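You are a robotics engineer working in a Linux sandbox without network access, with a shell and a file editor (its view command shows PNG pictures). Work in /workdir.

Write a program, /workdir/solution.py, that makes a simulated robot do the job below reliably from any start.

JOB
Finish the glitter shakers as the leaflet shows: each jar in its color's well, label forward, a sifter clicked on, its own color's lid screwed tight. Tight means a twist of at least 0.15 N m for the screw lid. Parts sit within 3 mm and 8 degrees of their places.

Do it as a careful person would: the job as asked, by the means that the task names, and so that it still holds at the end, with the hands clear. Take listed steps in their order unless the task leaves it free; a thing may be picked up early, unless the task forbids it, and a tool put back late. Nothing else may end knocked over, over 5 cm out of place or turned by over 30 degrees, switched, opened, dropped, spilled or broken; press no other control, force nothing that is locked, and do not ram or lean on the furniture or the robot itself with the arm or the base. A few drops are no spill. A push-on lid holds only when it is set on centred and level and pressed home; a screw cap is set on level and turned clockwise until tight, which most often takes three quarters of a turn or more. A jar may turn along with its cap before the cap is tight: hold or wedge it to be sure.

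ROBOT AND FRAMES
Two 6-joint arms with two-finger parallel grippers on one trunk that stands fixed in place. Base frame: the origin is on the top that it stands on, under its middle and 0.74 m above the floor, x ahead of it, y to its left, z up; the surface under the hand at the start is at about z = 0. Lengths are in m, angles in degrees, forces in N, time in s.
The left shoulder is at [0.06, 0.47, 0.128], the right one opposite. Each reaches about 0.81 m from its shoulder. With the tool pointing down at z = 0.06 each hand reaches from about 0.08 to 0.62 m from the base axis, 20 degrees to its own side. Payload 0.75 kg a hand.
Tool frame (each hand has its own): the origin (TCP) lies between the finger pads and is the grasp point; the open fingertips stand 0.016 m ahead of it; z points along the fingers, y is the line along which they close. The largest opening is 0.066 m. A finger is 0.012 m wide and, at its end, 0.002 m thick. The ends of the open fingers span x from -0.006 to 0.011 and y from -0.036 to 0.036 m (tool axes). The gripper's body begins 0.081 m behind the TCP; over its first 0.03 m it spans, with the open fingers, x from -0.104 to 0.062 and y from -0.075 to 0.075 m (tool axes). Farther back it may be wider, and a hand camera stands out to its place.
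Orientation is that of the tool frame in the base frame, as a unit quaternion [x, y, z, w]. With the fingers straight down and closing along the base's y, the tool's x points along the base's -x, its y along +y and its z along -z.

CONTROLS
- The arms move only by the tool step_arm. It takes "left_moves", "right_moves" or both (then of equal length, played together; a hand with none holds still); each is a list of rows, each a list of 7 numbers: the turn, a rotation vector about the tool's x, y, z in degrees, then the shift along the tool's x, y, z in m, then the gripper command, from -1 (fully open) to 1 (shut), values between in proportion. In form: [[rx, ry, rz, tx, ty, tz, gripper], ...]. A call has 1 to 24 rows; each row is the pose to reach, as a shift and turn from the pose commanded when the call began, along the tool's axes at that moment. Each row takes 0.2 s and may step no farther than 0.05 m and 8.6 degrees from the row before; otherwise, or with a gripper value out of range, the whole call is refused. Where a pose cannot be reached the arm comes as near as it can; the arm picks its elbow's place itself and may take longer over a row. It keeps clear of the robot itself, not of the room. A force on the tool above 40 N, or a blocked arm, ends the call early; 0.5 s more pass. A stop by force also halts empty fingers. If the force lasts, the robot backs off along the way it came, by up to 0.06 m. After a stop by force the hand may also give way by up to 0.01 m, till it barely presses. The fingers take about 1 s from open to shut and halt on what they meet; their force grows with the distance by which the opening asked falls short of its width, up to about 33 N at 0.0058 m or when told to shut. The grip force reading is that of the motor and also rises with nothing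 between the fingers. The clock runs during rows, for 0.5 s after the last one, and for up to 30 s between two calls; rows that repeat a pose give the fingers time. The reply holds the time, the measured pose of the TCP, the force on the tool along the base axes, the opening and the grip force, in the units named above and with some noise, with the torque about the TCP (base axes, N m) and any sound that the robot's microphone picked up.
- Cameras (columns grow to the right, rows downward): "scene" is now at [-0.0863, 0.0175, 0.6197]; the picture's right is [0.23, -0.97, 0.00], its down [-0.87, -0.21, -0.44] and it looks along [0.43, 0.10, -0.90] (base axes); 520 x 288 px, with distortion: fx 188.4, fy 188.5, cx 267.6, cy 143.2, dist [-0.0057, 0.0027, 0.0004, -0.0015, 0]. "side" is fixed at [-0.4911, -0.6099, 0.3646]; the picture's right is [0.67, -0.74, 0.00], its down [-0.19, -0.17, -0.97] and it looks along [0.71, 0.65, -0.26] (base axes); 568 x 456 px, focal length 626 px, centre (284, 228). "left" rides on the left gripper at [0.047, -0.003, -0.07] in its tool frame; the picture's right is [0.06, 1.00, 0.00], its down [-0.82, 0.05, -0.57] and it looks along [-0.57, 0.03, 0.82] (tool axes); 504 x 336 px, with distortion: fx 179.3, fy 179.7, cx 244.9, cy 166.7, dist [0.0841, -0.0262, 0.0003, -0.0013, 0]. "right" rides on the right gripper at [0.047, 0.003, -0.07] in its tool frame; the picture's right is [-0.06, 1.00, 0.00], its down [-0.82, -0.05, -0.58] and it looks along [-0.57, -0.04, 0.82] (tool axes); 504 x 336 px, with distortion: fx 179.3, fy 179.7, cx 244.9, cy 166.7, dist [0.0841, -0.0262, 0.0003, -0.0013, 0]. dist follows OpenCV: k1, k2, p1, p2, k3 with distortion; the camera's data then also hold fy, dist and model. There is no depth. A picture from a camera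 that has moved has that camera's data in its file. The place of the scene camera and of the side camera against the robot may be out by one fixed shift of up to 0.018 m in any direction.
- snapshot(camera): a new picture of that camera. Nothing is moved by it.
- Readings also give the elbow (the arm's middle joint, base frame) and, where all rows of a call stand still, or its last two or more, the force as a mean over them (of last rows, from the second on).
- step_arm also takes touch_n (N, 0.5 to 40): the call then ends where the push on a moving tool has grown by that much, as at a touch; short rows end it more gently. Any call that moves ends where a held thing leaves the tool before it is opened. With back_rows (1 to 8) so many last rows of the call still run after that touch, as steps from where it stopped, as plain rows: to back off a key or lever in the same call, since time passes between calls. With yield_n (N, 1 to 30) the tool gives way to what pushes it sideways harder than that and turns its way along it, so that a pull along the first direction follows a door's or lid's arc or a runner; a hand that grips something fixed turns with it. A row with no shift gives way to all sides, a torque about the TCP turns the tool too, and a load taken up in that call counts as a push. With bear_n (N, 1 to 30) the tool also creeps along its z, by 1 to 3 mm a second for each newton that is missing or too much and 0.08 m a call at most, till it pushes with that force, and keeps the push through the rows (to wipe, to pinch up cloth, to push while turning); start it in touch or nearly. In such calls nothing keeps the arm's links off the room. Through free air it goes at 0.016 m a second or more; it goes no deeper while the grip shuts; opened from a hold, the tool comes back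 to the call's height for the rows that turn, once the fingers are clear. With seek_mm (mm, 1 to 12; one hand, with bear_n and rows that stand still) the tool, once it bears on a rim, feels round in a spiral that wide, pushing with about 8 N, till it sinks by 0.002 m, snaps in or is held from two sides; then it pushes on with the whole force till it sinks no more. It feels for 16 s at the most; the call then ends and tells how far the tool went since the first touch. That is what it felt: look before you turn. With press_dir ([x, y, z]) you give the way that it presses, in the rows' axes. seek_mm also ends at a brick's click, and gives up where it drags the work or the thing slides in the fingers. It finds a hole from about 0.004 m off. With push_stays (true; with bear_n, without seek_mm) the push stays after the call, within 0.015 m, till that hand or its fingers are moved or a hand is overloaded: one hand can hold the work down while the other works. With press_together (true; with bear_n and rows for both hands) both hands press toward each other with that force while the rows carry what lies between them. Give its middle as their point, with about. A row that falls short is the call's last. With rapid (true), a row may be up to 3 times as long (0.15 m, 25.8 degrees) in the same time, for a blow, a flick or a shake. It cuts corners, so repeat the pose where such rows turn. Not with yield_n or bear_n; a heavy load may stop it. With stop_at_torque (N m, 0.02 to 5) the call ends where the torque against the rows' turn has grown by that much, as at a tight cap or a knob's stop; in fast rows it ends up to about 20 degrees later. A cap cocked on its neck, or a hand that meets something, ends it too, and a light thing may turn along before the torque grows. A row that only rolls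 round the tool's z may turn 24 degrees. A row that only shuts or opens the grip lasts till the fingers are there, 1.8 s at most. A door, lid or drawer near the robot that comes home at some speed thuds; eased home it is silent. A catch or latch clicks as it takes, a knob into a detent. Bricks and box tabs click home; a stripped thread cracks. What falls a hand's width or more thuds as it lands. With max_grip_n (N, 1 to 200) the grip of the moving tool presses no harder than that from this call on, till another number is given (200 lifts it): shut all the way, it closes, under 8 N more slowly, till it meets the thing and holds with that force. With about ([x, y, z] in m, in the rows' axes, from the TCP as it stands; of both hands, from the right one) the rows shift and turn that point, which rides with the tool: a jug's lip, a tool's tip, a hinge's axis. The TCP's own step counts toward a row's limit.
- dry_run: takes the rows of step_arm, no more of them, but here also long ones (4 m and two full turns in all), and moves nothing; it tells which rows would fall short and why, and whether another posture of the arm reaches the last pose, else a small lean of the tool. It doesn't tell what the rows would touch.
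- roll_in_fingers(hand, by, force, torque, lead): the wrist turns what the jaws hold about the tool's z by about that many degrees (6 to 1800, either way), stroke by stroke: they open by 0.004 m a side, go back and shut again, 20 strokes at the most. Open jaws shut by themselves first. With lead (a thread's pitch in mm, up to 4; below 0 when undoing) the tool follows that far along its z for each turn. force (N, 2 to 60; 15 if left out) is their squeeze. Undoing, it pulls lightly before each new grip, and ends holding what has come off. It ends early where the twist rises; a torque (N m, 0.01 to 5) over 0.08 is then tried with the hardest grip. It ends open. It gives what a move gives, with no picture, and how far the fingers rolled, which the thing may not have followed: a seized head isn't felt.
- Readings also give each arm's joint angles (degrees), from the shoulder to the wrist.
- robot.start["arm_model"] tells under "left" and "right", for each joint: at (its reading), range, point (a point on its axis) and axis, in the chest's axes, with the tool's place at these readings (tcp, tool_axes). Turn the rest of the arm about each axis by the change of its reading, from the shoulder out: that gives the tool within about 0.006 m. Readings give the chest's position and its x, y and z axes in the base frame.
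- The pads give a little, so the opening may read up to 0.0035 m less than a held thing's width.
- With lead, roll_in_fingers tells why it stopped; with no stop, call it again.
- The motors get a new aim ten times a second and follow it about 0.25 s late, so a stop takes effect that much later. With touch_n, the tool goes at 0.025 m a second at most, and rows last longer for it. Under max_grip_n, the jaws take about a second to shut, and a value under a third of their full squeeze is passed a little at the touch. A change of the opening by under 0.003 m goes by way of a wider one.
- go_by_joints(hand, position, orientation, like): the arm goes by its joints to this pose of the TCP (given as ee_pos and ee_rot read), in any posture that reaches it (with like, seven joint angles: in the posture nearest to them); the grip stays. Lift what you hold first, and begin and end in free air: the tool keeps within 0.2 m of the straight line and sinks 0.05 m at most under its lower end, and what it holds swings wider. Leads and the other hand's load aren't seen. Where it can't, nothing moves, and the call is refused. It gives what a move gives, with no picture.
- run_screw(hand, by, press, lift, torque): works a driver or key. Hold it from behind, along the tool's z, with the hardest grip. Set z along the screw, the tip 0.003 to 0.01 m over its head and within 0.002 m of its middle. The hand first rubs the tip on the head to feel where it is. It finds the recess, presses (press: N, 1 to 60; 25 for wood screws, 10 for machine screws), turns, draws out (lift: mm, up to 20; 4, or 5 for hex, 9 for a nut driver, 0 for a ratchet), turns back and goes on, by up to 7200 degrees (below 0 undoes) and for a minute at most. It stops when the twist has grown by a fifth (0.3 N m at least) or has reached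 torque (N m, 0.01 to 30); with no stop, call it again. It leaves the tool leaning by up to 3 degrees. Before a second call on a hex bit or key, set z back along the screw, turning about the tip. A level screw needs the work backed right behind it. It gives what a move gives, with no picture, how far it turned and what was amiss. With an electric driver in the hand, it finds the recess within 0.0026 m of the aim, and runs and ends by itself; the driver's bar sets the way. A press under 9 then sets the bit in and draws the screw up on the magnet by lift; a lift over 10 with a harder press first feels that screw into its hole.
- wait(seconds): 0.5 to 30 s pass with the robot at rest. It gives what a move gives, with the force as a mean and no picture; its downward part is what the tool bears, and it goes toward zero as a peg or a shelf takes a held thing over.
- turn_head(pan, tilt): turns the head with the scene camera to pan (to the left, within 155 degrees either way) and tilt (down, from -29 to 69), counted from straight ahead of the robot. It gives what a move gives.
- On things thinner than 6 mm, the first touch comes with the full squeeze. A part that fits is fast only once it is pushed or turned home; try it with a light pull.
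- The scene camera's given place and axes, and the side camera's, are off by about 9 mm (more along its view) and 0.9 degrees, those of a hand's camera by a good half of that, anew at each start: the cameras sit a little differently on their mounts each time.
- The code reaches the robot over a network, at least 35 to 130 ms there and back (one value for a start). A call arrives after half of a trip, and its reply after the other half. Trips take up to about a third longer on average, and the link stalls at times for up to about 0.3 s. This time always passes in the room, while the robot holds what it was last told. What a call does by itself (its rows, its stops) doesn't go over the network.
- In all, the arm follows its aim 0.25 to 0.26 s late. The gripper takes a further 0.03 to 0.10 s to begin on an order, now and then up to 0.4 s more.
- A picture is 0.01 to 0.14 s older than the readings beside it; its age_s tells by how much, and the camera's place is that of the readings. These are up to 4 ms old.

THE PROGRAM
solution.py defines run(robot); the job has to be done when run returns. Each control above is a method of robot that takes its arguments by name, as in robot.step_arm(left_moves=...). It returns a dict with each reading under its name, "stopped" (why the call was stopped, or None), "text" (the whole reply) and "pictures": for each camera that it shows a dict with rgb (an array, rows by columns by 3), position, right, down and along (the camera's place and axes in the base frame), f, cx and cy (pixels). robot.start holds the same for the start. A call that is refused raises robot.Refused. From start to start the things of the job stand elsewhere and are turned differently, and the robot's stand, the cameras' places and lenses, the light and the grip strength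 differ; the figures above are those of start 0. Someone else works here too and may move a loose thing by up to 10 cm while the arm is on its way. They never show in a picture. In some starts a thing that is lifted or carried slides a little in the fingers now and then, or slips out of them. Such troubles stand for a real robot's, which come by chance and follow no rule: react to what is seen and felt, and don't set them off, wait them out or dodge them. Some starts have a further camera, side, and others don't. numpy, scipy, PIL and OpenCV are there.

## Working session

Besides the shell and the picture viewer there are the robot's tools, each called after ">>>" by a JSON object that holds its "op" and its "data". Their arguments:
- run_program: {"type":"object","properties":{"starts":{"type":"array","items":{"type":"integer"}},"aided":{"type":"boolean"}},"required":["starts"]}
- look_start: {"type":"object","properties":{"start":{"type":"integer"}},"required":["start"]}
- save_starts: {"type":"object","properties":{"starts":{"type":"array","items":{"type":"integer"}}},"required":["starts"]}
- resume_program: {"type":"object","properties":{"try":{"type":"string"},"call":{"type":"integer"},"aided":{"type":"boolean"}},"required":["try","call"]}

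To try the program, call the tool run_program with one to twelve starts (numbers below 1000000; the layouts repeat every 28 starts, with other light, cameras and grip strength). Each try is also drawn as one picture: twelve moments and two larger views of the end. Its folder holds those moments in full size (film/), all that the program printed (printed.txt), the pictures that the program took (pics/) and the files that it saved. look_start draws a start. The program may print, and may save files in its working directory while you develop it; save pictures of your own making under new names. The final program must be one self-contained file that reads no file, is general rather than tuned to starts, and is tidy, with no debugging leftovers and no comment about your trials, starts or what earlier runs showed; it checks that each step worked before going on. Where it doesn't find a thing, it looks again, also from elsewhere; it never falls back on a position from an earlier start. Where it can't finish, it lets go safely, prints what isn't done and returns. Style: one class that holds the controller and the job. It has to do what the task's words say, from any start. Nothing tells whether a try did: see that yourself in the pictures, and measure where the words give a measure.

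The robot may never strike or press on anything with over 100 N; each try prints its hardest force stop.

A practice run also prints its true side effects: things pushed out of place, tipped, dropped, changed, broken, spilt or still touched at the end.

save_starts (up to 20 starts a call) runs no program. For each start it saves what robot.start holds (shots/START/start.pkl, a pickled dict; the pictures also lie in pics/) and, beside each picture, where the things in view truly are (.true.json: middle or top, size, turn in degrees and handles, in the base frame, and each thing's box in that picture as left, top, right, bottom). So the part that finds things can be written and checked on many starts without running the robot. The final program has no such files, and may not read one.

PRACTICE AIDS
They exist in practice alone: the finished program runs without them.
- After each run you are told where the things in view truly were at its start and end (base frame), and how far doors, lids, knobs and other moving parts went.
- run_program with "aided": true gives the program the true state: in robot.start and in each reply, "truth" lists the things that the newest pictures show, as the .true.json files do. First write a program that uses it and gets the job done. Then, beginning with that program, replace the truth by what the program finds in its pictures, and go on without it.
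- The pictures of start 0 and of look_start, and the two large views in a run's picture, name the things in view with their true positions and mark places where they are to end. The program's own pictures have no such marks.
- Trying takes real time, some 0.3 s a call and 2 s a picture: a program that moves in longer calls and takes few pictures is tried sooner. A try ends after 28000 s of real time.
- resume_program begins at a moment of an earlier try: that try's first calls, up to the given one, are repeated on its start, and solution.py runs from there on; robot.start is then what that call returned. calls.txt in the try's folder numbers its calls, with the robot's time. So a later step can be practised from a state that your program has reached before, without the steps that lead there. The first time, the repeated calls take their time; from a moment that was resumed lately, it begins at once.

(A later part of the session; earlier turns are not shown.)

>>> {"op": "run_program", "data": {"starts": [3,6,16,22], "aided": true}}

```text
start 3: the program ran to its end; ended at 258 s after 197 calls; force stops 0; side effects: none; picture: runs/005_start3/film.png
truly, at the start (base frame, m): shaker caddy middle [0.328, 0.067, 0.019], turned -90.0 degrees; glitter jar middle [0.503, 0.398, 0.044], turned 57.0 degrees; glitter jar middle [0.275, 0.499, 0.044], turned -10.0 degrees; glitter jar middle [0.223, 0.326, 0.044], turned -112.0 degrees; glitter jar middle [0.353, 0.486, 0.044], turned -75.0 degrees; sifter middle [0.474, -0.311, 0.009], turned 21.0 degrees; screw lid middle [0.237, -0.032, 0.011], turned 130.0 degrees; sifter middle [0.193, 0.058, 0.005], turned -39.0 degrees; screw lid middle [0.182, -0.11, 0.011], turned -64.0 degrees; sifter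 middle [0.478, -0.243, 0.009], turned -11.0 degrees; screw lid middle [0.108, -0.109, 0.011], turned 122.0 degrees; sifter middle [0.551, -0.267, 0.005], turned 160.0 degrees; screw lid middle [0.457, -0.014, 0.011], turned -23.0 degrees; lid tray middle [0.365, -0.235, 0.005], turned -90.0 degrees; jar tray middle [0.36, 0.335, 0.005], turned -90.0 degrees; shaker leaflet middle [0.62, 0.05, 0.133], turned -90.0 degrees
truly, at the end (base frame, m): shaker caddy middle [0.328, 0.067, 0.019], turned -90.0 degrees; glitter jar middle [0.503, 0.398, 0.044], turned 57.0 degrees; glitter jar middle [0.275, 0.499, 0.044], turned -10.0 degrees; glitter jar middle [0.223, 0.326, 0.044], turned -112.0 degrees; glitter jar middle [0.353, 0.486, 0.044], turned -75.0 degrees; sifter middle [0.474, -0.311, 0.009], turned 21.0 degrees; screw lid middle [0.237, -0.032, 0.011], turned 130.0 degrees; sifter middle [0.193, 0.058, 0.005], turned -39.0 degrees; screw lid middle [0.182, -0.11, 0.011], turned -64.0 degrees; sifter middle [0.478, -0.243, 0.009], turned -11.0 degrees; screw lid middle [0.108, -0.109, 0.011], turned 122.0 degrees; sifter middle [0.551, -0.267, 0.005], turned 160.0 degrees; screw lid middle [0.457, -0.014, 0.011], turned -23.0 degrees; purple sock middle [0.063, -0.79, 0.004], its own corners (two of the hem, then the upper outer ends) [[0.162, -0.683, 0.005], [0.008, -0.752, 0.005], [-0.002, -0.927, 0.006], [0.055, -0.927, 0.007]], the middle of its top edge [0.081, -0.767, 0.001], 100% lying open; purple sock middle [0.283, -0.79, 0.004], its own corners (two of the hem, then the upper outer ends) [[0.382, -0.683, 0.005], [0.228, -0.752, 0.005], [0.218, -0.927, 0.006], [0.275, -0.927, 0.007]], the middle of its top edge [0.301, -0.767, 0.001], 100% lying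 open; teal t-shirt middle [0.443, -0.471, 0.032], its own corners (two of the hem, then the upper outer ends) [[0.364, -0.475, 0.001], [0.436, -0.467, 0.001], [0.492, -0.569, 0.001], [0.388, -0.394, 0.001]], the middle of its top edge [0.527, -0.493, 0.005], 20% lying open
0.08 -7.09 -0.77] [ 0.48  0.44 -0.24]
  look 130 ['c 0.98 [-0.23  0.42  0.78]', 's 0.96 [ 0.35 -0.77  0.56]', 'lpi 1.00 [ 0.61 -0.15 -1.24]', 'lwh 1.00 [-0.18 -0.07 -0.4 ]', 's 1.00 [ 0.53 -0.66 -0.24]', 's 1.00 [ 3.36 -3.06 -1.72]', 'lpu 1.00 [ 2.18  0.24 -0.5 ]']
settle [-1.1  -0.33  1.04] [-0.62 -1.01  0.48] [-1.38  1.17  0.67]
settle [-0.66  0.52  1.74] [-0.07  0.43  0.86] [ 0.03 -0.56 -2.03]
settle [-1.45  1.23 -0.08] [ 1.82 -0.06  0.12] [ 1.71 -0.35  0.64]
  look 141 ['c 0.95 [0.11 0.24 0.52]', 'jgr 0.84 [0.4  1.5  0.88]', 'lpi 1.00 [ 0.55  0.78 -0.59]', 's 0.95 [-0.08  0.85 -0.27]']
settle [-0.44  2.48  0.69] [-0.87  0.19  0.39] [-0.2  -0.88  0.44]
settle [ 0.53  0.63 -1.91] [ 0.31 -0.48  0.69] [-0.49 -0.68  1.35]
settle [ 0.47 -0.35 -1.88] [-0.22  0.46 -0.47] [-0.23  0.36 -0.16]
  look 152 ['c 0.86 [ 0.31  1.45 -0.26]', 'lpi 0.97 [-0.76  1.07 -1.63]', 's 0.95 [-0.7   1.19 -0.63]', 'lwh 0.96 [0.43 0.97 1.56]']
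settle [-0.44  0.07  1.86] [-0.44  0.16  0.76] [-0.41  0.55 -0.3 ]
settle [0.05 0.57 0.23] [ 0.34 -0.64 -0.4 ] [ 0.14 -0.23  1.73]
settle [-0.64 -0.74 -2.05] [-0.11  1.26 -0.9 ] [-0.11  1.15  1.27]
  look 164 ['c 0.91 [-0.52 -0.48  0.8 ]', 's 1.00 [ 0.96 -0.43  0.14]', 'lpi 1.00 [0.47 0.48 0.4 ]', 's 0.97 [0.09 0.7  0.21]', 'lwh 1.00 [-0.    0.04 -0.55]', 's 1.00 [ 0.87 -0.27 -0.02]', 'lgr 1.00 [-0.66  0.3  -3.87]', 's 1.00 [ 4.19 -1.85 -1.57]']
settle [0.05 0.46 0.71] [0.05 0.36 0.31] [-0.25  0.15 -0.08]
settle [-0.61 -0.82 -1.04] [-0.11 -0.02  0.04] [-0.01  0.08  0.24]
settle [-2.95  1.19  0.12] [ 0.4   0.63 -1.23] [ 0.91  0.71 -0.87]
  look 175 ['c 0.99 [ 0.26  1.01 -0.11]', 'jgr 0.95 [-0.78 -3.8  -0.41]', 'lpi 1.00 [ 0.64  1.32 -0.64]', 's 1.00 [ 0.08  1.52 -0.91]', 'lwh 1.00 [-0.1   0.04  0.53]', 'lgr 0.97 [-0.54  0.9   0.14]']
settle [0.17 0.22 1.11] [ 0.08  0.12 -0.3 ] [-0.04  0.14 -0.44]
settle [1.71 1.2  1.62] [ 0.13  0.06 -0.49] [-0.18 -0.04 -0.67]
settle [ 0.04 -0.81  0.88] [0.48 0.47 0.72] [ 0.39 -0.09  0.58]
  look 186 ['lpi 1.00 [ 0.    0.74 -0.87]', 's 1.00 [-0.13  0.58 -0.37]', 'lwh 1.00 [-0.51 -0.03 -0.93]', 'lgr 0.97 [-1.03  0.13 -0.72]']
settle [-1.39 -0.54 -0.27] [ 0.81 -0.05 -0.5 ] [-0.08 -0.16 -0.59]
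settle [0.63 0.97 0.61] [-0.27  0.16  0.51] [-0.27 -0.34 -0.49]
settle [-0.46 -0.37 -0.11] [-0.56 -0.67 -0.21] [0.16 1.33 0.17]
final right [-0.6   0.01  0.23  2.    1.48 -0.56 -0.02 -0.14] [ 5.99 -3.21  2.45  0.35 -6.39 -0.82] [ 0.58  0.41 -0.18] [[ 0.07 -0.02 -0.47  0.13  0.32  0.29]
 [-0.05  0.38 -0.12  0.07  0.36 -0.13]]

start 6: the program ran to its end; ended at 282 s after 199 calls; force stops 0; side effects: none; picture: runs/005_start6/film.png
truly, at the start (base frame, m): shaker caddy middle [0.318, -0.038, 0.019], turned -86.0 degrees; glitter jar middle [0.118, -0.06, 0.044], turned -30.0 degrees; glitter jar middle [0.223, 0.245, 0.044], turned 26.0 degrees; glitter jar middle [0.408, 0.284, 0.048], turned 96.0 degrees; glitter jar middle [0.134, 0.172, 0.044], turned -172.0 degrees; sifter middle [0.211, -0.035, 0.005], turned -18.0 degrees; screw lid middle [0.21, -0.159, 0.011], turned 162.0 degrees; sifter middle [0.25, -0.295, 0.009], turned -62.0 degrees; screw lid middle [0.336, -0.368, 0.015], turned -19.0 degrees; sifter middle [0.419, -0.347, 0.009], turned -147.0 degrees; screw lid middle [0.558, -0.385, 0.011], turned -170.0 degrees; sifter middle [0.256, -0.46, 0.005], turned -103.0 degrees; screw lid middle [0.466, -0.166, 0.011], turned 99.0 degrees; lid tray middle [0.356, -0.337, 0.005], turned -88.0 degrees; jar tray middle [0.385, 0.252, 0.005], turned -86.0 degrees; teal t-shirt middle [0.443, -0.571, 0.032], its own corners (two of the hem, then the upper outer ends) [[0.364, -0.575, 0.001], [0.436, -0.567, 0.001], [0.492, -0.669, 0.001], [0.388, -0.494, 0.001]], the middle of its top edge [0.527, -0.593, 0.005], 20% lying open
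truly, at the end (base frame, m): shaker caddy middle [0.318, -0.038, 0.019], turned -86.0 degrees; glitter jar middle [0.118, -0.06, 0.044], turned -30.0 degrees; glitter jar middle [0.223, 0.245, 0.044], turned 26.0 degrees; glitter jar middle [0.408, 0.284, 0.048], turned 96.0 degrees; glitter jar middle [0.134, 0.172, 0.044], turned -172.0 degrees; sifter middle [0.211, -0.035, 0.005], turned -18.0 degrees; screw lid middle [0.21, -0.159, 0.011], turned 162.0 degrees; sifter middle [0.25, -0.295, 0.009], turned -62.0 degrees; screw lid middle [0.336, -0.368, 0.015], turned -19.0 degrees; sifter middle [0.419, -0.347, 0.009], turned -147.0 degrees; screw lid middle [0.558, -0.385, 0.011], turned -170.0 degrees; sifter middle [0.256, -0.46, 0.005], turned -103.0 degrees; screw lid middle [0.466, -0.166, 0.011], turned 99.0 degrees; purple sock middle [0.063, -0.89, 0.004], its own corners (two of the hem, then the upper outer ends) [[0.162, -0.783, 0.005], [0.008, -0.852, 0.005], [-0.002, -1.027, 0.006], [0.055, -1.027, 0.007]], the middle of its top edge [0.081, -0.867, 0.001], 100% lying open; purple sock middle [0.283, -0.89, 0.004], its own corners (two of the hem, then the upper outer ends) [[0.382, -0.783, 0.005], [0.228, -0.852, 0.005], [0.218, -1.027, 0.006], [0.275, -1.027, 0.007]], the middle of its top edge [0.301, -0.867, 0.001], 100% lying open; teal t-shirt middle [0.443, -0.571, 0.032], its own corners (two of the hem, then the upper outer ends) [[0.364, -0.575, 0.001], [0.436, -0.567, 0.001], [0.492, -0.669, 0.001], [0.388, -0.494, 0.001]], the middle of its top edge [0.527, -0.593, 0.005], 20% lying open
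19  0.02  0.29 -0.09 -0.2  -0.03]
 [ 0.   -0.06  0.22 -0.09 -0.17  0.13]]
coarse [4. 0. 2.] 0.9261083743842364
calib right fingers 1.0 [-0.44  0.17  0.38  0.19  1.81  0.69 -0.02  0.09] [ 4.22  1.39  2.6  -8.16 -2.38 17.51] [ 0.65 -0.03  0.11]
  look 132 ['c 0.99 [-1.17  0.83  0.89]', 'lpi 1.00 [-0.25  0.35 -0.98]', 'lwh 1.00 [ 0.56 -0.67  0.96]', 's 1.00 [ 2.43 -1.49 -0.23]', 'lgr 0.97 [ 8.36 -4.93 -1.37]', 'lpu 0.97 [1.45 0.68 0.22]']
settle [1.67 2.42 3.19] [ 0.34  0.38 -0.73] [ 0.24  0.19 -0.55]
settle [-0.76 -0.85 -0.38] [-0.66 -1.05 -0.14] [-0.37 -1.14 -0.24]
settle [-1.02  1.34 -0.4 ] [0.06 0.36 0.59] [0.65 0.25 0.29]
  look 143 ['c 0.99 [-0.91  0.22  0.66]', 'jwh 0.80 [-0.62 -0.63  0.98]', 's 1.00 [-0.37  1.98 -1.33]', 'lpi 1.00 [-0.09  0.86 -1.39]']
settle [-0.88 -1.45 -2.18] [-0.57 -1.05 -1.82] [-0.24  0.99  1.4 ]
settle [-0.28 -0.29  0.3 ] [ 0.1  -0.48 -0.18] [ 0.62  0.4  -0.85]
settle [2.1  0.33 0.02] [ 0.29  0.03 -0.93] [ 0.11 -0.08 -1.03]
  look 154 ['c 1.00 [ 0.17  1.88 -1.08]', 'jpi 0.85 [-1.11 -0.14  0.73]', 'lpi 1.00 [-0.8   0.21 -2.17]']
settle [ 0.3  -0.63 -0.09] [-0.18 -0.33 -0.2 ] [-0.18 -0.24 -0.3 ]
settle [-0.15  0.66  0.53] [-1.07 -0.74 -0.15] [-0.19 -0.43  0.19]
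settle [-0.05  0.68  0.17] [ 1.02 -0.11  0.14] [-0.78 -1.21 -0.27]
  look 166 ['lwh 1.00 [-1.82  0.14 -0.21]', 's 1.00 [-1.4   0.25 -1.07]']
settle [ 0.38 -0.12  0.21] [ 0.47 -0.3   0.16] [0.28 0.58 0.18]
settle [ 0.5   0.42 -0.18] [ 0.11 -0.18  1.07] [-0.5   0.03  0.48]
settle [ 1.02  0.14 -0.38] [-0.36  1.5   0.02] [ 0.13 -0.06 -0.08]
  look 177 ['lwh 1.00 [-0.56 -0.54  0.39]', 's 1.00 [-0.53 -0.59 -0.13]', 'lgr 1.00 [ 0.78 -1.57 -1.4 ]', 'lpu 1.00 [-2.13 -1.67 -0.74]']
settle [-2.21  0.   -0.33] [0.19 0.24 0.25] [ 0.38 -0.74 -0.1 ]
settle [0.24 0.07 1.53] [-0.08 -0.24 -0.22] [-0.56  0.24  0.65]
settle [ 0.51  0.33 -1.01] [ 0.42 -0.36  0.16] [-0.58 -0.35  0.26]
  look 188 ['c 1.00 [-0.55  2.8  -2.75]', 'jpi 1.00 [ 0.12 -1.52 -0.24]', 's 1.00 [-0.76  0.46 -1.61]', 'lpi 1.00 [-1.77  1.81 -1.28]', 's 1.00 [-0.79  0.2  -0.37]', 'lwh 1.00 [-0.09 -0.1   0.13]', 's 1.00 [-0.06 -0.12 -0.33]']
settle [-0.03 -0.69  0.4 ] [-0.83 -0.06 -0.6 ] [-0.13 -0.54 -0.7 ]
settle [-0.79 -0.81 -0.9 ] [ 0.81 -0.65  0.52] [0.23 0.49 0.4 ]
settle [ 0.11 -0.19  0.59] [-0.39  0.96 -0.73] [-0.39  0.28 -0.42]
final right [-0.15  0.24  0.29  0.46  1.85  0.92  0.06  0.02] [ 7.33 -0.94  2.68 -8.35 -1.89 17.52] [0.76 0.04 0.17] [[ 0.12 -0.   -0.04  0.1   0.17  0.18]
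 [ 0.32  0.12 -0.12 -0.07  0.02  0.25]]

start 16: the program ran to its end; ended at 272 s after 199 calls; force stops 0; side effects: none; picture: runs/005_start16/film.png
truly, at the start (base frame, m): shaker caddy middle [0.28, 0.1, 0.019], turned -90.0 degrees; glitter jar middle [0.356, 0.505, 0.044], turned 13.0 degrees; glitter jar middle [0.394, 0.432, 0.048], turned -16.0 degrees; glitter jar middle [0.182, 0.192, 0.044], turned -39.0 degrees; glitter jar middle [0.101, 0.149, 0.044], turned 146.0 degrees; sifter middle [0.08, -0.298, 0.005], turned 99.0 degrees; screw lid middle [0.213, -0.137, 0.015], turned -120.0 degrees; sifter middle [0.004, -0.079, 0.005], turned 97.0 degrees; screw lid middle [0.389, -0.029, 0.011], turned -58.0 degrees; sifter middle [0.307, -0.128, 0.009], turned -147.0 degrees; screw lid middle [0.155, -0.054, 0.011], turned -100.0 degrees; sifter middle [0.162, -0.341, 0.005], turned -90.0 degrees; screw lid middle [0.485, -0.152, 0.011], turned 4.0 degrees; lid tray middle [0.315, -0.185, 0.005], turned -90.0 degrees; shaker leaflet middle [0.57, 0.1, 0.133], turned -90.0 degrees; jar tray middle [0.336, 0.378, 0.005], turned -97.0 degrees
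truly, at the end (base frame, m): shaker caddy middle [0.28, 0.1, 0.019], turned -90.0 degrees; glitter jar middle [0.356, 0.505, 0.044], turned 13.0 degrees; glitter jar middle [0.394, 0.432, 0.048], turned -16.0 degrees; glitter jar middle [0.182, 0.192, 0.044], turned -39.0 degrees; glitter jar middle [0.101, 0.149, 0.044], turned 146.0 degrees; sifter middle [0.08, -0.298, 0.005], turned 99.0 degrees; screw lid middle [0.213, -0.137, 0.015], turned -120.0 degrees; sifter middle [0.004, -0.079, 0.005], turned 97.0 degrees; screw lid middle [0.389, -0.029, 0.011], turned -58.0 degrees; sifter middle [0.307, -0.128, 0.009], turned -147.0 degrees; screw lid middle [0.155, -0.054, 0.011], turned -100.0 degrees; sifter middle [0.162, -0.341, 0.005], turned -90.0 degrees; screw lid middle [0.485, -0.152, 0.011], turned 4.0 degrees; purple sock middle [0.233, -0.74, 0.004], its own corners (two of the hem, then the upper outer ends) [[0.332, -0.632, 0.005], [0.179, -0.702, 0.005], [0.168, -0.877, 0.006], [0.225, -0.877, 0.007]], the middle of its top edge [0.251, -0.717, 0.001], 100% lying open; purple sock middle [0.013, -0.74, 0.004], its own corners (two of the hem, then the upper outer ends) [[0.112, -0.633, 0.005], [-0.041, -0.702, 0.005], [-0.052, -0.877, 0.006], [0.005, -0.877, 0.007]], the middle of its top edge [0.031, -0.717, 0.001], 100% lying open
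 0.64 [-0.28 -0.74 -1.57]', 'lpi 1.00 [-0.19  0.03 -0.62]', 's 1.00 [-0.48 -0.    0.06]', 's 1.00 [-0.24 -6.98  2.97]', 'lpu 0.97 [ 0.42 -0.12 -0.65]']
settle [0.26 3.41 1.66] [ 0.1   0.72 -2.21] [ 0.11  0.27 -0.52]
settle [-0.27  1.66 -0.32] [-0.66  0.56 -0.41] [ 0.55 -0.13  0.42]
settle [-1.28 -1.21 -2.16] [-0.19 -0.21  0.05] [-0.09 -0.11  0.05]
  look 143 ['c 0.98 [ 0.3   1.04 -0.54]', 'lpi 1.00 [ 0.28  0.5  -0.64]', 's 0.81 [-1.99  1.66  4.08]', 'lwh 1.00 [-0.21 -0.45  0.54]']
settle [ 1.09  2.06 -0.81] [-1.09 -1.87 -0.46] [2.49 1.23 0.99]
settle [-1.41 -1.05 -1.19] [-1.28 -0.76 -1.25] [-0.79  0.04 -0.25]
settle [ 0.49 -0.98 -1.62] [0.33 0.3  2.1 ] [-0.15 -1.   -1.7 ]
  look 154 ['c 0.98 [-0.11  0.99  0.69]', 's 1.00 [-4.43 -2.98  2.3 ]', 'lpi 1.00 [-0.65  0.86 -1.51]', 's 1.00 [-6.64  2.33 -0.22]', 'lgr 0.97 [-0.37  0.63 -0.45]', 's 1.00 [-1.64 -1.77  3.75]']
settle [-0.49  1.79  2.46] [0.1  1.17 2.05] [0.02 1.1  0.18]
settle [-0.89  0.05  0.88] [-0.61  0.25  0.67] [-0.11 -0.15  0.27]
settle [0.11 0.57 0.4 ] [ 0.82 -0.37 -0.39] [0.04 0.45 0.33]
  look 166 ['c 1.00 [-0.54  0.23 -0.44]', 's 0.68 [1.14 3.86 1.72]', 'lpi 1.00 [-1.56  0.46  0.58]', 'lwh 1.00 [-0.37 -0.14 -0.91]', 's 1.00 [-1.36  0.45 -0.04]', 'lgr 0.97 [ 0.22 -0.16 -2.73]', 's 1.00 [ 0.71 -5.17  1.56]', 'lpu 0.94 [ 0.05 -0.1  -1.08]']
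settle [0.76 0.18 0.49] [ 0.56 -0.41 -1.21] [0.84 1.18 2.3 ]
settle [-0.59 -0.15 -1.5 ] [-0.06  0.85  1.66] [-0.13 -0.41  0.6 ]
settle [-0.82 -0.55  0.46] [-0.64  0.37  0.07] [-0.54  0.35 -0.05]
  look 177 ['c 0.99 [ 0.22  1.48 -0.24]', 'jgr 0.95 [ 0.1   2.48 -0.87]', 'jpu 0.81 [-0.57  0.3  -0.05]', 'lpi 1.00 [-0.33  0.34  0.3 ]', 's 1.00 [-0.34 -0.05  2.15]', 'lwh 0.96 [-0.04  0.93  0.84]', 's 1.00 [-0.1   0.55  0.69]', 'lgr 1.00 [-0.39  0.9  -1.51]']
settle [ 0.05 -0.9  -0.13] [-0.26 -0.39 -1.13] [-0.05  0.1  -0.01]
settle [0.72 0.93 0.74] [0.31 0.71 0.11] [-0.47 -0.08 -0.09]
settle [-0.41 -0.99  0.91] [0.23 1.22 1.7 ] [-0.14 -0.16 -0.48]
  look 188 ['c 0.97 [-0.13  3.01 -1.93]', 's 0.78 [-2.61 -4.23  2.1 ]', 's 1.00 [-1.67 -0.72  0.69]', 'lgr 0.92 [-1.26  0.45 -3.81]']
settle [-0.31  1.47  1.39] [0.86 1.24 1.25] [-0.61 -0.23 -0.84]
settle [ 1.51 -0.89  0.64] [-0.3   0.46 -0.63] [-0.39 -0.25 -1.05]
settle [-1.01  0.4  -0.58] [-0.81  0.49  0.63] [-1.12  0.57  1.59]
final right [ 1.22 -0.12 -0.16 -3.35  1.49 -4.17  0.06 -0.35] [ 3.65  1.92 -3.4   7.15 -0.96 -6.09] [0.07 0.1  0.1 ] [[ 0.09 -0.12 -0.42  0.09  0.1   0.36]
 [ 0.    0.25 -0.16  0.17  0.09 -0.16]]

start 22: the program ran to its end; ended at 255 s after 196 calls; force stops 0; side effects: none; picture: runs/005_start22/film.png
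truly, at the start (base frame, m): shaker caddy middle [0.282, 0.109, 0.019], turned -89.0 degrees; glitter jar middle [0.394, 0.143, 0.044], turned -53.0 degrees; glitter jar middle [0.168, 0.284, 0.044], turned 133.0 degrees; glitter jar middle [0.304, 0.426, 0.048], turned 120.0 degrees; glitter jar middle [0.068, 0.129, 0.044], turned -47.0 degrees; sifter middle [0.048, -0.152, 0.005], turned 61.0 degrees; screw lid middle [0.562, -0.178, 0.011], turned -100.0 degrees; sifter middle [0.192, 0.154, 0.005], turned 163.0 degrees; screw lid middle [0.12, -0.336, 0.011], turned 64.0 degrees; sifter middle [0.235, -0.116, 0.009], turned -66.0 degrees; screw lid middle [0.409, -0.176, 0.015], turned 78.0 degrees; sifter middle [0.376, 0.048, 0.005], turned -40.0 degrees; screw lid middle [0.151, -0.043, 0.011], turned -26.0 degrees; lid tray middle [0.315, -0.185, 0.005], turned -90.0 degrees; jar tray middle [0.326, 0.416, 0.005], turned -81.0 degrees; shaker leaflet middle [0.57, 0.1, 0.133], turned -90.0 degrees
truly, at the end (base frame, m): shaker caddy middle [0.282, 0.109, 0.019], turned -89.0 degrees; glitter jar middle [0.394, 0.143, 0.044], turned -53.0 degrees; glitter jar middle [0.168, 0.284, 0.044], turned 133.0 degrees; glitter jar middle [0.304, 0.426, 0.048], turned 120.0 degrees; glitter jar middle [0.068, 0.129, 0.044], turned -47.0 degrees; sifter middle [0.048, -0.152, 0.005], turned 61.0 degrees; screw lid middle [0.562, -0.178, 0.011], turned -100.0 degrees; sifter middle [0.192, 0.154, 0.005], turned 163.0 degrees; screw lid middle [0.12, -0.336, 0.011], turned 64.0 degrees; sifter middle [0.235, -0.116, 0.009], turned -66.0 degrees; screw lid middle [0.409, -0.176, 0.015], turned 78.0 degrees; sifter middle [0.376, 0.048, 0.005], turned -40.0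 degrees; screw lid middle [0.151, -0.043, 0.011], turned -26.0 degrees; purple sock middle [0.233, -0.74, 0.004], its own corners (two of the hem, then the upper outer ends) [[0.332, -0.632, 0.005], [0.179, -0.702, 0.005], [0.168, -0.877, 0.006], [0.225, -0.877, 0.007]], the middle of its top edge [0.251, -0.717, 0.001], 100% lying open; purple sock middle [0.013, -0.74, 0.004], its own corners (two of the hem, then the upper outer ends) [[0.112, -0.633, 0.005], [-0.041, -0.702, 0.005], [-0.052, -0.877, 0.006], [0.005, -0.877, 0.007]], the middle of its top edge [0.031, -0.717, 0.001], 100% lying open; jar tray middle [0.326, 0.416, 0.005], turned -81.0 degrees
t [ 0.11  0.91 -0.05 -0.63  0.11 -0.18 -0.19  0.1 ] [ 3.57  1.58  4.57 -2.79  0.11  1.52] [ 0.25  0.07 -0.7 ] [[-0.13  0.09 -0.17  0.19  0.11 -0.15]
 [-0.04  0.2   0.03 -0.06 -0.01 -0.2 ]]
coarse [2. 3. 1.] 0.9027777777777778
calib right fingers 1.0 [ 0.81  0.57 -0.38 -2.88  0.57  1.06 -0.03 -0.2 ] [ 0.23  2.83 -0.53  2.35 -2.04  0.31] [ 0.48  0.25 -0.16]
  look 129 ['lgr 1.00 [-0.08 -0.43 -1.03]']
settle [-1.17  0.71  2.03] [-0.77  0.32  0.95] [ 0.02  0.52 -0.46]
settle [-0.06  0.21  0.28] [-0.36 -0.2   0.57] [-0.26 -0.1   0.37]
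settle [-0.64 -0.47 -1.46] [-0.94 -0.67 -1.66] [-0.34 -0.16 -0.86]
  look 140 ['c 1.00 [-0.14  6.37 -2.67]', 'lgr 1.00 [ 0.02  0.77 -0.37]']
settle [-0.41  1.28 -0.72] [0.31 0.38 1.02] [0.4  0.38 1.01]
settle [1.86 0.21 0.62] [ 0.87 -0.39 -1.76] [-0.11 -0.89 -0.36]
settle [ 0.43 -0.69  2.28] [-0.56 -0.8  -0.11] [0.52 0.32 1.17]
  look 151 ['c 1.00 [-0.12  0.64 -1.11]', 's 1.00 [ 0.13  0.54 -0.95]', 's 1.00 [ 0.27  0.1  -0.05]', 'lgr 1.00 [-0.69  0.59 -1.1 ]', 's 1.00 [0.22 0.09 0.11]', 'lpu 0.94 [ 0.11  0.29 -1.1 ]']
settle [-0.23 -0.59 -0.19] [-0.33 -0.59 -0.29] [0.17 0.14 0.7 ]
settle [-0.81  1.4  -1.67] [-0.89  1.09  2.13] [ 0.29 -0.01 -1.16]
settle [-0.99 -0.26  1.49] [0.09 0.55 0.97] [ 0.48  0.76 -0.63]
  look 163 ['c 0.99 [-0.83  0.34  0.47]', 's 1.00 [-0.16  1.08 -0.03]', 'lpi 1.00 [ 9.59 -3.64 -1.36]', 's 1.00 [ 0.44  2.17 -1.87]', 's 1.00 [ 0.19 -0.09 -0.29]', 'lgr 0.94 [ 2.26 -1.22  0.38]', 'lpu 0.97 [ 0.54  0.35 -3.41]']
settle [0.8  1.7  1.61] [ 0.7  -0.02 -0.78] [ 0.6  -0.12 -0.78]
settle [-0.63  0.49  0.29] [-0.01  0.31  0.44] [0.18 0.42 0.05]
settle [-2.64 -0.43 -2.11] [-0.43 -0.78 -0.77] [ 0.57 -0.15  0.78]
  look 174 ['c 1.00 [-0.61  1.15  0.12]', 'jwh 0.89 [0.14 3.95 0.13]', 's 1.00 [ 0.16  3.   -1.53]', 's 1.00 [-0.42  0.83  0.3 ]', 'lpu 0.97 [-0.54  1.53 -2.33]']
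settle [ 0.05  0.09 -0.42] [-0.14 -0.21 -0.42] [ 0.77  0.11 -0.38]
settle [ 0.93 -0.07  0.21] [ 0.73  0.12 -1.09] [ 0.43 -0.3  -1.02]
settle [-0.48 -0.19 -0.73] [-0.18  0.33  0.88] [0.03 0.03 0.8 ]
  look 185 ['s 1.00 [-0.78  2.36 -1.49]', 'lpu 0.89 [-1.4   0.74 -2.81]']
settle [-0.28 -1.12  1.57] [-0.1  -0.63  0.66] [0.19 1.07 0.35]
settle [0.5  0.15 1.08] [0.59 0.24 0.88] [-0.51 -0.36 -0.52]
settle [-0.23 -0.64 -0.78] [-0.03  0.35  0.39] [0.16 0.54 0.37]
final right [ 0.84  0.6  -0.07 -2.79  0.28  1.05  0.01 -0.24] [ 1.33  2.21  1.66  2.49 -1.85  0.2 ] [ 0.5   0.29 -0.14] [[ 0.1  -0.27 -0.34 -0.    0.02  0.21]
 [-0.04  0.07  0.01  0.    0.29 -0.03]]
```

```bash
cd /workdir && ls -R parts dev | head -50 && cat parts/p0_head.py parts/p1_geom.py
```

```text
dev:
ba.py
ba2.py
ba3.py
base.py
build.py
exp1.py
exp2.py
kin.py
lib.py
mont.py
rec.py
truepose.py
vis.py

parts:
p0_head.py
p1_geom.py
p2_vision.py
p4_core.py
"""Finish the glitter shakers: jars into their wells, sifters clicked on, lids screwed tight.

The arms' readings and the cameras' mounts are a few millimetres and degrees off, so every
picture also calibrates the robot: the outlines of known things are fitted to it, and one least
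squares problem ties all these sightings, the places of the things and the robot's errors together.
Moves are planned against a model of the table and driven with the joints' friction allowed for.
"""
from types import SimpleNamespace as Record

import cv2
import numpy as np
from scipy.spatial.transform import Rotation

DEG = np.pi / 180
UP = np.array([0.0, 0.0, 1.0])
HANDS = ("left", "right")
SIDE = {"left": 1, "right": -1}

# The arms. Joints: swing, shoulder, elbow, forearm roll, wrist pitch, wrist roll.
SHOULDER = {hand: np.array([0.06, 0.47 * SIDE[hand], 0.128]) for hand in HANDS}
LINKS = np.array([[0, 0, 0], [0.0595, 0, 0.3], [0, 0, 0.3], [0, 0, 0], [0, 0, 0], [0, 0, 0.2]])
JOINT_AXES = (2, 1, 1, 2, 1, 2)
JOINT_LOW = np.array([-170, -100, 23, -170, 10, -167]) * DEG
JOINT_HIGH = np.array([170, 67, 172, 170, 122, 167]) * DEG
OPEN = 0.066
TIP = 0.016

# How far off each arm may be: joint zeros, sag of shoulder and elbow, base, camera place and turn.
ARM_DOUBT = np.r_[np.array([0.6, 0.6, 0.6, 2, 0.8, 3, 0.3, 0.3]) * DEG, [0.003] * 3, [0.005] * 3, [0.6 * DEG] * 3]
SCENE_DOUBT = np.r_[[0.01] * 3, [1 * DEG] * 3]
ERRORS_OF = {"left": slice(0, 17), "right": slice(17, 34), "scene": slice(34, 40)}

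# The things. Each has its origin in the middle of its foot; labels face along its -y.
COLOURS = ("pink", "white", "green", "purple")
CADDY = np.array([0.15, 0.042, 0.038])
WELL_HALF = 0.0219
WELL_PITCH = 0.072
WELL_FLOOR = 0.006
JAR_HALF = 0.0202
JAR_SHOULDER = 0.070
NECK_RADIUS = 0.019
HEIGHT = {"jar": 0.087, "sifter": 0.0098, "lid": 0.021, "caddy": CADDY[2]}
RADIUS = {"jar": 0.0153, "sifter": 0.0179, "lid": 0.0215}
LEAFLET = np.array([0.21, 0.0965, 0.265])
TRAYS = ((0.1, 0.1), (0.1, 0.145))
TRAY_FLOOR = 0.004
TRAY_RIM = 0.01


# ---------------------------------------------------------------------------------------------
# Geometry and kinematics


def turn(axis, angle):
    """Rotation matrices about the x, y or z axis (0, 1, 2), for one angle or an array of them."""
    angle = np.asarray(angle, float)
    i, j = (axis + 1) % 3, (axis + 2) % 3
    out = np.zeros(angle.shape + (3, 3))
    out[..., axis, axis] = 1
    out[..., i, i] = out[..., j, j] = np.cos(angle)
    out[..., j, i] = np.sin(angle)
    out[..., i, j] = -np.sin(angle)
    return out


def rotation(vector):
    return Rotation.from_rotvec(vector).as_matrix()


def rotation_vector(matrix):
    return Rotation.from_matrix(matrix).as_rotvec()


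def transposed(matrix):
    return np.swapaxes(matrix, -1, -2)


def apply(matrix, vector):
    return (matrix @ np.asarray(vector, float)[..., None])[..., 0]


def norm(vector):
    return np.linalg.norm(vector, axis=-1)


def wrap(angle, period=2 * np.pi):
    return (angle + period / 2) % period - period / 2


def heading(angle):
    return np.stack([np.cos(angle), np.sin(angle), np.zeros_like(angle)], -1)


def bearing(vector):
    return np.arctan2(vector[..., 1], vector[..., 0])


def downward(yaw, pitch=0.0):
    """Tool axes with the fingers down and the camera looking along yaw; pitch leans them that way."""
    return turn(2, yaw) @ turn(1, np.pi - np.asarray(pitch))


def yaw_of(tool):
    return wrap(bearing(tool[..., 1]) - np.pi / 2)


def forward(joints):
    """Place and axes of the tool, and a point and the axis of each joint, from the shoulder."""
    axes, place = np.eye(3), np.zeros(joints.shape[:-1] + (3,))
    points, lines = [], []
    for k, axis in enumerate(JOINT_AXES):
        axes = axes @ turn(axis, joints[..., k])
        points.append(place)
        lines.append(axes[..., axis])
        place = place + axes @ LINKS[k]
    return place, axes, np.stack(points, -2), np.stack(lines, -2)


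def inverse(place, axes):
    """Joint angles, elbow up, for a tool pose given from the shoulder."""
    wrist = place - apply(axes, LINKS[5])
    upper, fore = norm(LINKS[1]), norm(LINKS[2])
    crank = np.arctan2(LINKS[1, 0], LINKS[1, 2])
    bend = np.arccos(np.clip((norm(wrist) ** 2 - upper**2 - fore**2) / (2 * upper * fore), -1, 1))
    lean = np.arctan2(norm(wrist[..., :2]), wrist[..., 2])
    shoulder = lean - crank - np.arctan2(fore * np.sin(bend), upper + fore * np.cos(bend))
    rest = transposed(turn(2, bearing(wrist)) @ turn(1, shoulder + bend + crank)) @ axes
    return np.stack([bearing(wrist), shoulder, bend + crank, bearing(rest[..., 2]),
                     np.arccos(np.clip(rest[..., 2, 2], -1, 1)), np.arctan2(rest[..., 2, 1], -rest[..., 2, 0])], -1)


def levers(joints):
    """How far the arm's weight hangs out from the shoulder and from the elbow, each up to about 1."""
    elbow = np.sin(joints[..., 1] + joints[..., 2])
    return np.stack([0.6 * np.sin(joints[..., 1] + 0.2) + 0.45 * elbow, elbow], -1)


def joint_errors(joints, errors):
    out = np.zeros_like(joints) + errors[:6]
    out[..., 1:3] += levers(joints) * errors[6:8]
    return out


def route(start, goal, centre, step):
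    """Poses from one to another, swinging round the shoulder, so the wrist never rolls past its end."""
    ends = []
    for place, axes in (start, goal):
        out, yaw = place - centre, yaw_of(axes)
        ends.append(np.r_[bearing(out), norm(out[:2]), out[2], wrap(yaw - bearing(out)),
                          rotation_vector(downward(yaw).T @ axes)])
    change = ends[1] - ends[0]
    length = norm([change[0] * max(ends[0][1], ends[1][1]), change[1], change[2]])
    angle = norm([change[0] + change[3], *change[4:]])
    count = int(np.ceil(max(length / step, angle / min(7 * DEG, step * 5), 1)))
    way = ends[0] + change * np.arange(1, count + 1)[:, None] / count
    places = centre + heading(way[:, 0]) * way[:, 1:2] + UP * way[:, 2:3]
    return places, downward(way[:, 0] + way[:, 3]) @ rotation(way[:, 4:])


def solid(centre, axes, half, rounding=0.0):
    """A box whose upright edges are rounded; with no width of its own it is a cylinder."""
    return np.r_[centre, np.ravel(axes), half, rounding]


def cylinder(foot, radius, height):
    return solid(foot + UP * height / 2, np.eye(3), [0, 0, height / 2], radius)


def rod(start, end, radius):
    along = (end - start) / norm(end - start)
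    axes = turn(2, bearing(along)) @ turn(1, np.arccos(along[2]))
    return solid((start + end) / 2, axes, [0, 0, norm(end - start) / 2], radius)


def distance_to(solids, points):
    """Distance from each point to the nearest of the solids, below zero inside one."""
    nearest = np.full(points.shape[:-1], np.inf)
    for body in solids:
        out = np.abs((points - body[:3]) @ body[3:12].reshape(3, 3)) - body[12:15]
        x, y, z = out[..., 0], out[..., 1], out[..., 2]
        side = np.hypot(np.maximum(x, 0), np.maximum(y, 0)) + np.minimum(np.maximum(x, y), 0) - body[15]
        apart = np.hypot(np.maximum(side, 0), np.maximum(z, 0)) + np.minimum(np.maximum(side, z), 0)
        nearest = np.minimum(nearest, apart)
    return nearest


def hand_balls(gap):
    """Balls (x, y, z, radius) in the tool frame that cover the fingers, the gripper and its cameras."""
    balls = []
    for side in (-1, 1):
        for rise in (0.0015, 0.008, 0.016, 0.027, 0.042, 0.06, 0.08):
            taper = min(rise, 0.06)
            radius = 0.0012 + 0.27 * taper
            near, far = 0.011 + 0.17 * taper - radius, -0.006 - 0.3 * taper + radius
            for x in np.linspace(far, near, 3 if rise < 0.02 else 2):
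                balls.append([x, side * (gap / 2 + radius), TIP - rise, radius])
        balls += [[x, side * y, -0.1, 0.02] for x in (-0.018, 0.018) for y in (0.02, 0.057)]
        balls += [[-0.085, side * 0.01, -0.102, 0.022], [-0.085, side * 0.01, -0.125, 0.024]]
    balls += [[0.05, 0, -0.078, 0.014], [-0.05, 0, -0.125, 0.02], [0, 0, -0.14, 0.04], [0, 0, -0.2, 0.042]]
    return np.array(balls)


def part_balls(kind):
    """Balls that cover a carried part, in its own frame."""
    if kind == "jar":
        return np.array([[x, y, z, 0.007] for x in (-0.0142, 0.0142) for y in (-0.0142, 0.0142)
                         for z in (0.007, 0.025, 0.045)])
    rim = heading(np.arange(8) * np.pi / 4) * (RADIUS[kind] - 0.005) + UP * 0.005
    return np.c_[rim, np.full(8, 0.005)]


def solids_of(thing):
    axes = turn(2, thing.yaw)
    if thing.kind == "caddy":
        return [solid(thing.place + UP * CADDY[2] / 2, axes, CADDY * [1, 1, 0.5])]
    if thing.kind == "jar":
        body = solid(thing.place + UP * JAR_SHOULDER / 2, axes, [JAR_HALF - 0.003] * 2 + [JAR_SHOULDER / 2], 0.003)
        return [body, cylinder(thing.place, NECK_RADIUS, HEIGHT["jar"])]
    if thing.kind == "tray":
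        x, y = np.array(thing.half) - 0.003
        rims = [([side * x, 0], [0.003, y]) for side in (-1, 1)] + [([0, side * y], [x, 0.003]) for side in (-1, 1)]
        return [solid(thing.place + axes @ [*at, TRAY_RIM / 2], axes, [*half, TRAY_RIM / 2]) for at, half in rims]
    if thing.kind == "leaflet":
        lean = np.arctan2(2 * LEAFLET[1], LEAFLET[2])
        sheet = solid(thing.place + UP * LEAFLET[2] / 2, axes @ turn(0, -lean),
                      [LEAFLET[0], 0.003, LEAFLET[2] / 2 / np.cos(lean)])
        prop = solid(thing.place + axes @ [0, LEAFLET[1] / 2, LEAFLET[2] / 4], axes, LEAFLET * [1, 0.5, 0.25])
        return [sheet, prop]
    return [cylinder(thing.place, RADIUS[thing.kind], HEIGHT[thing.kind])]


def robot_solids():
    """The camera post and the arms' bases."""
    out = [cylinder(np.zeros(3), 0.048, 0.06), rod(np.array([0, 0, 0.05]), np.array([-0.14, 0, 0.6]), 0.025)]
    for shoulder in SHOULDER.values():
        foot = shoulder * [1, 1, 0]
        out += [cylinder(foot, 0.105, 0.01), cylinder(foot, 0.072, 0.08), cylinder(foot, 0.05, 0.17)]
    return out
```

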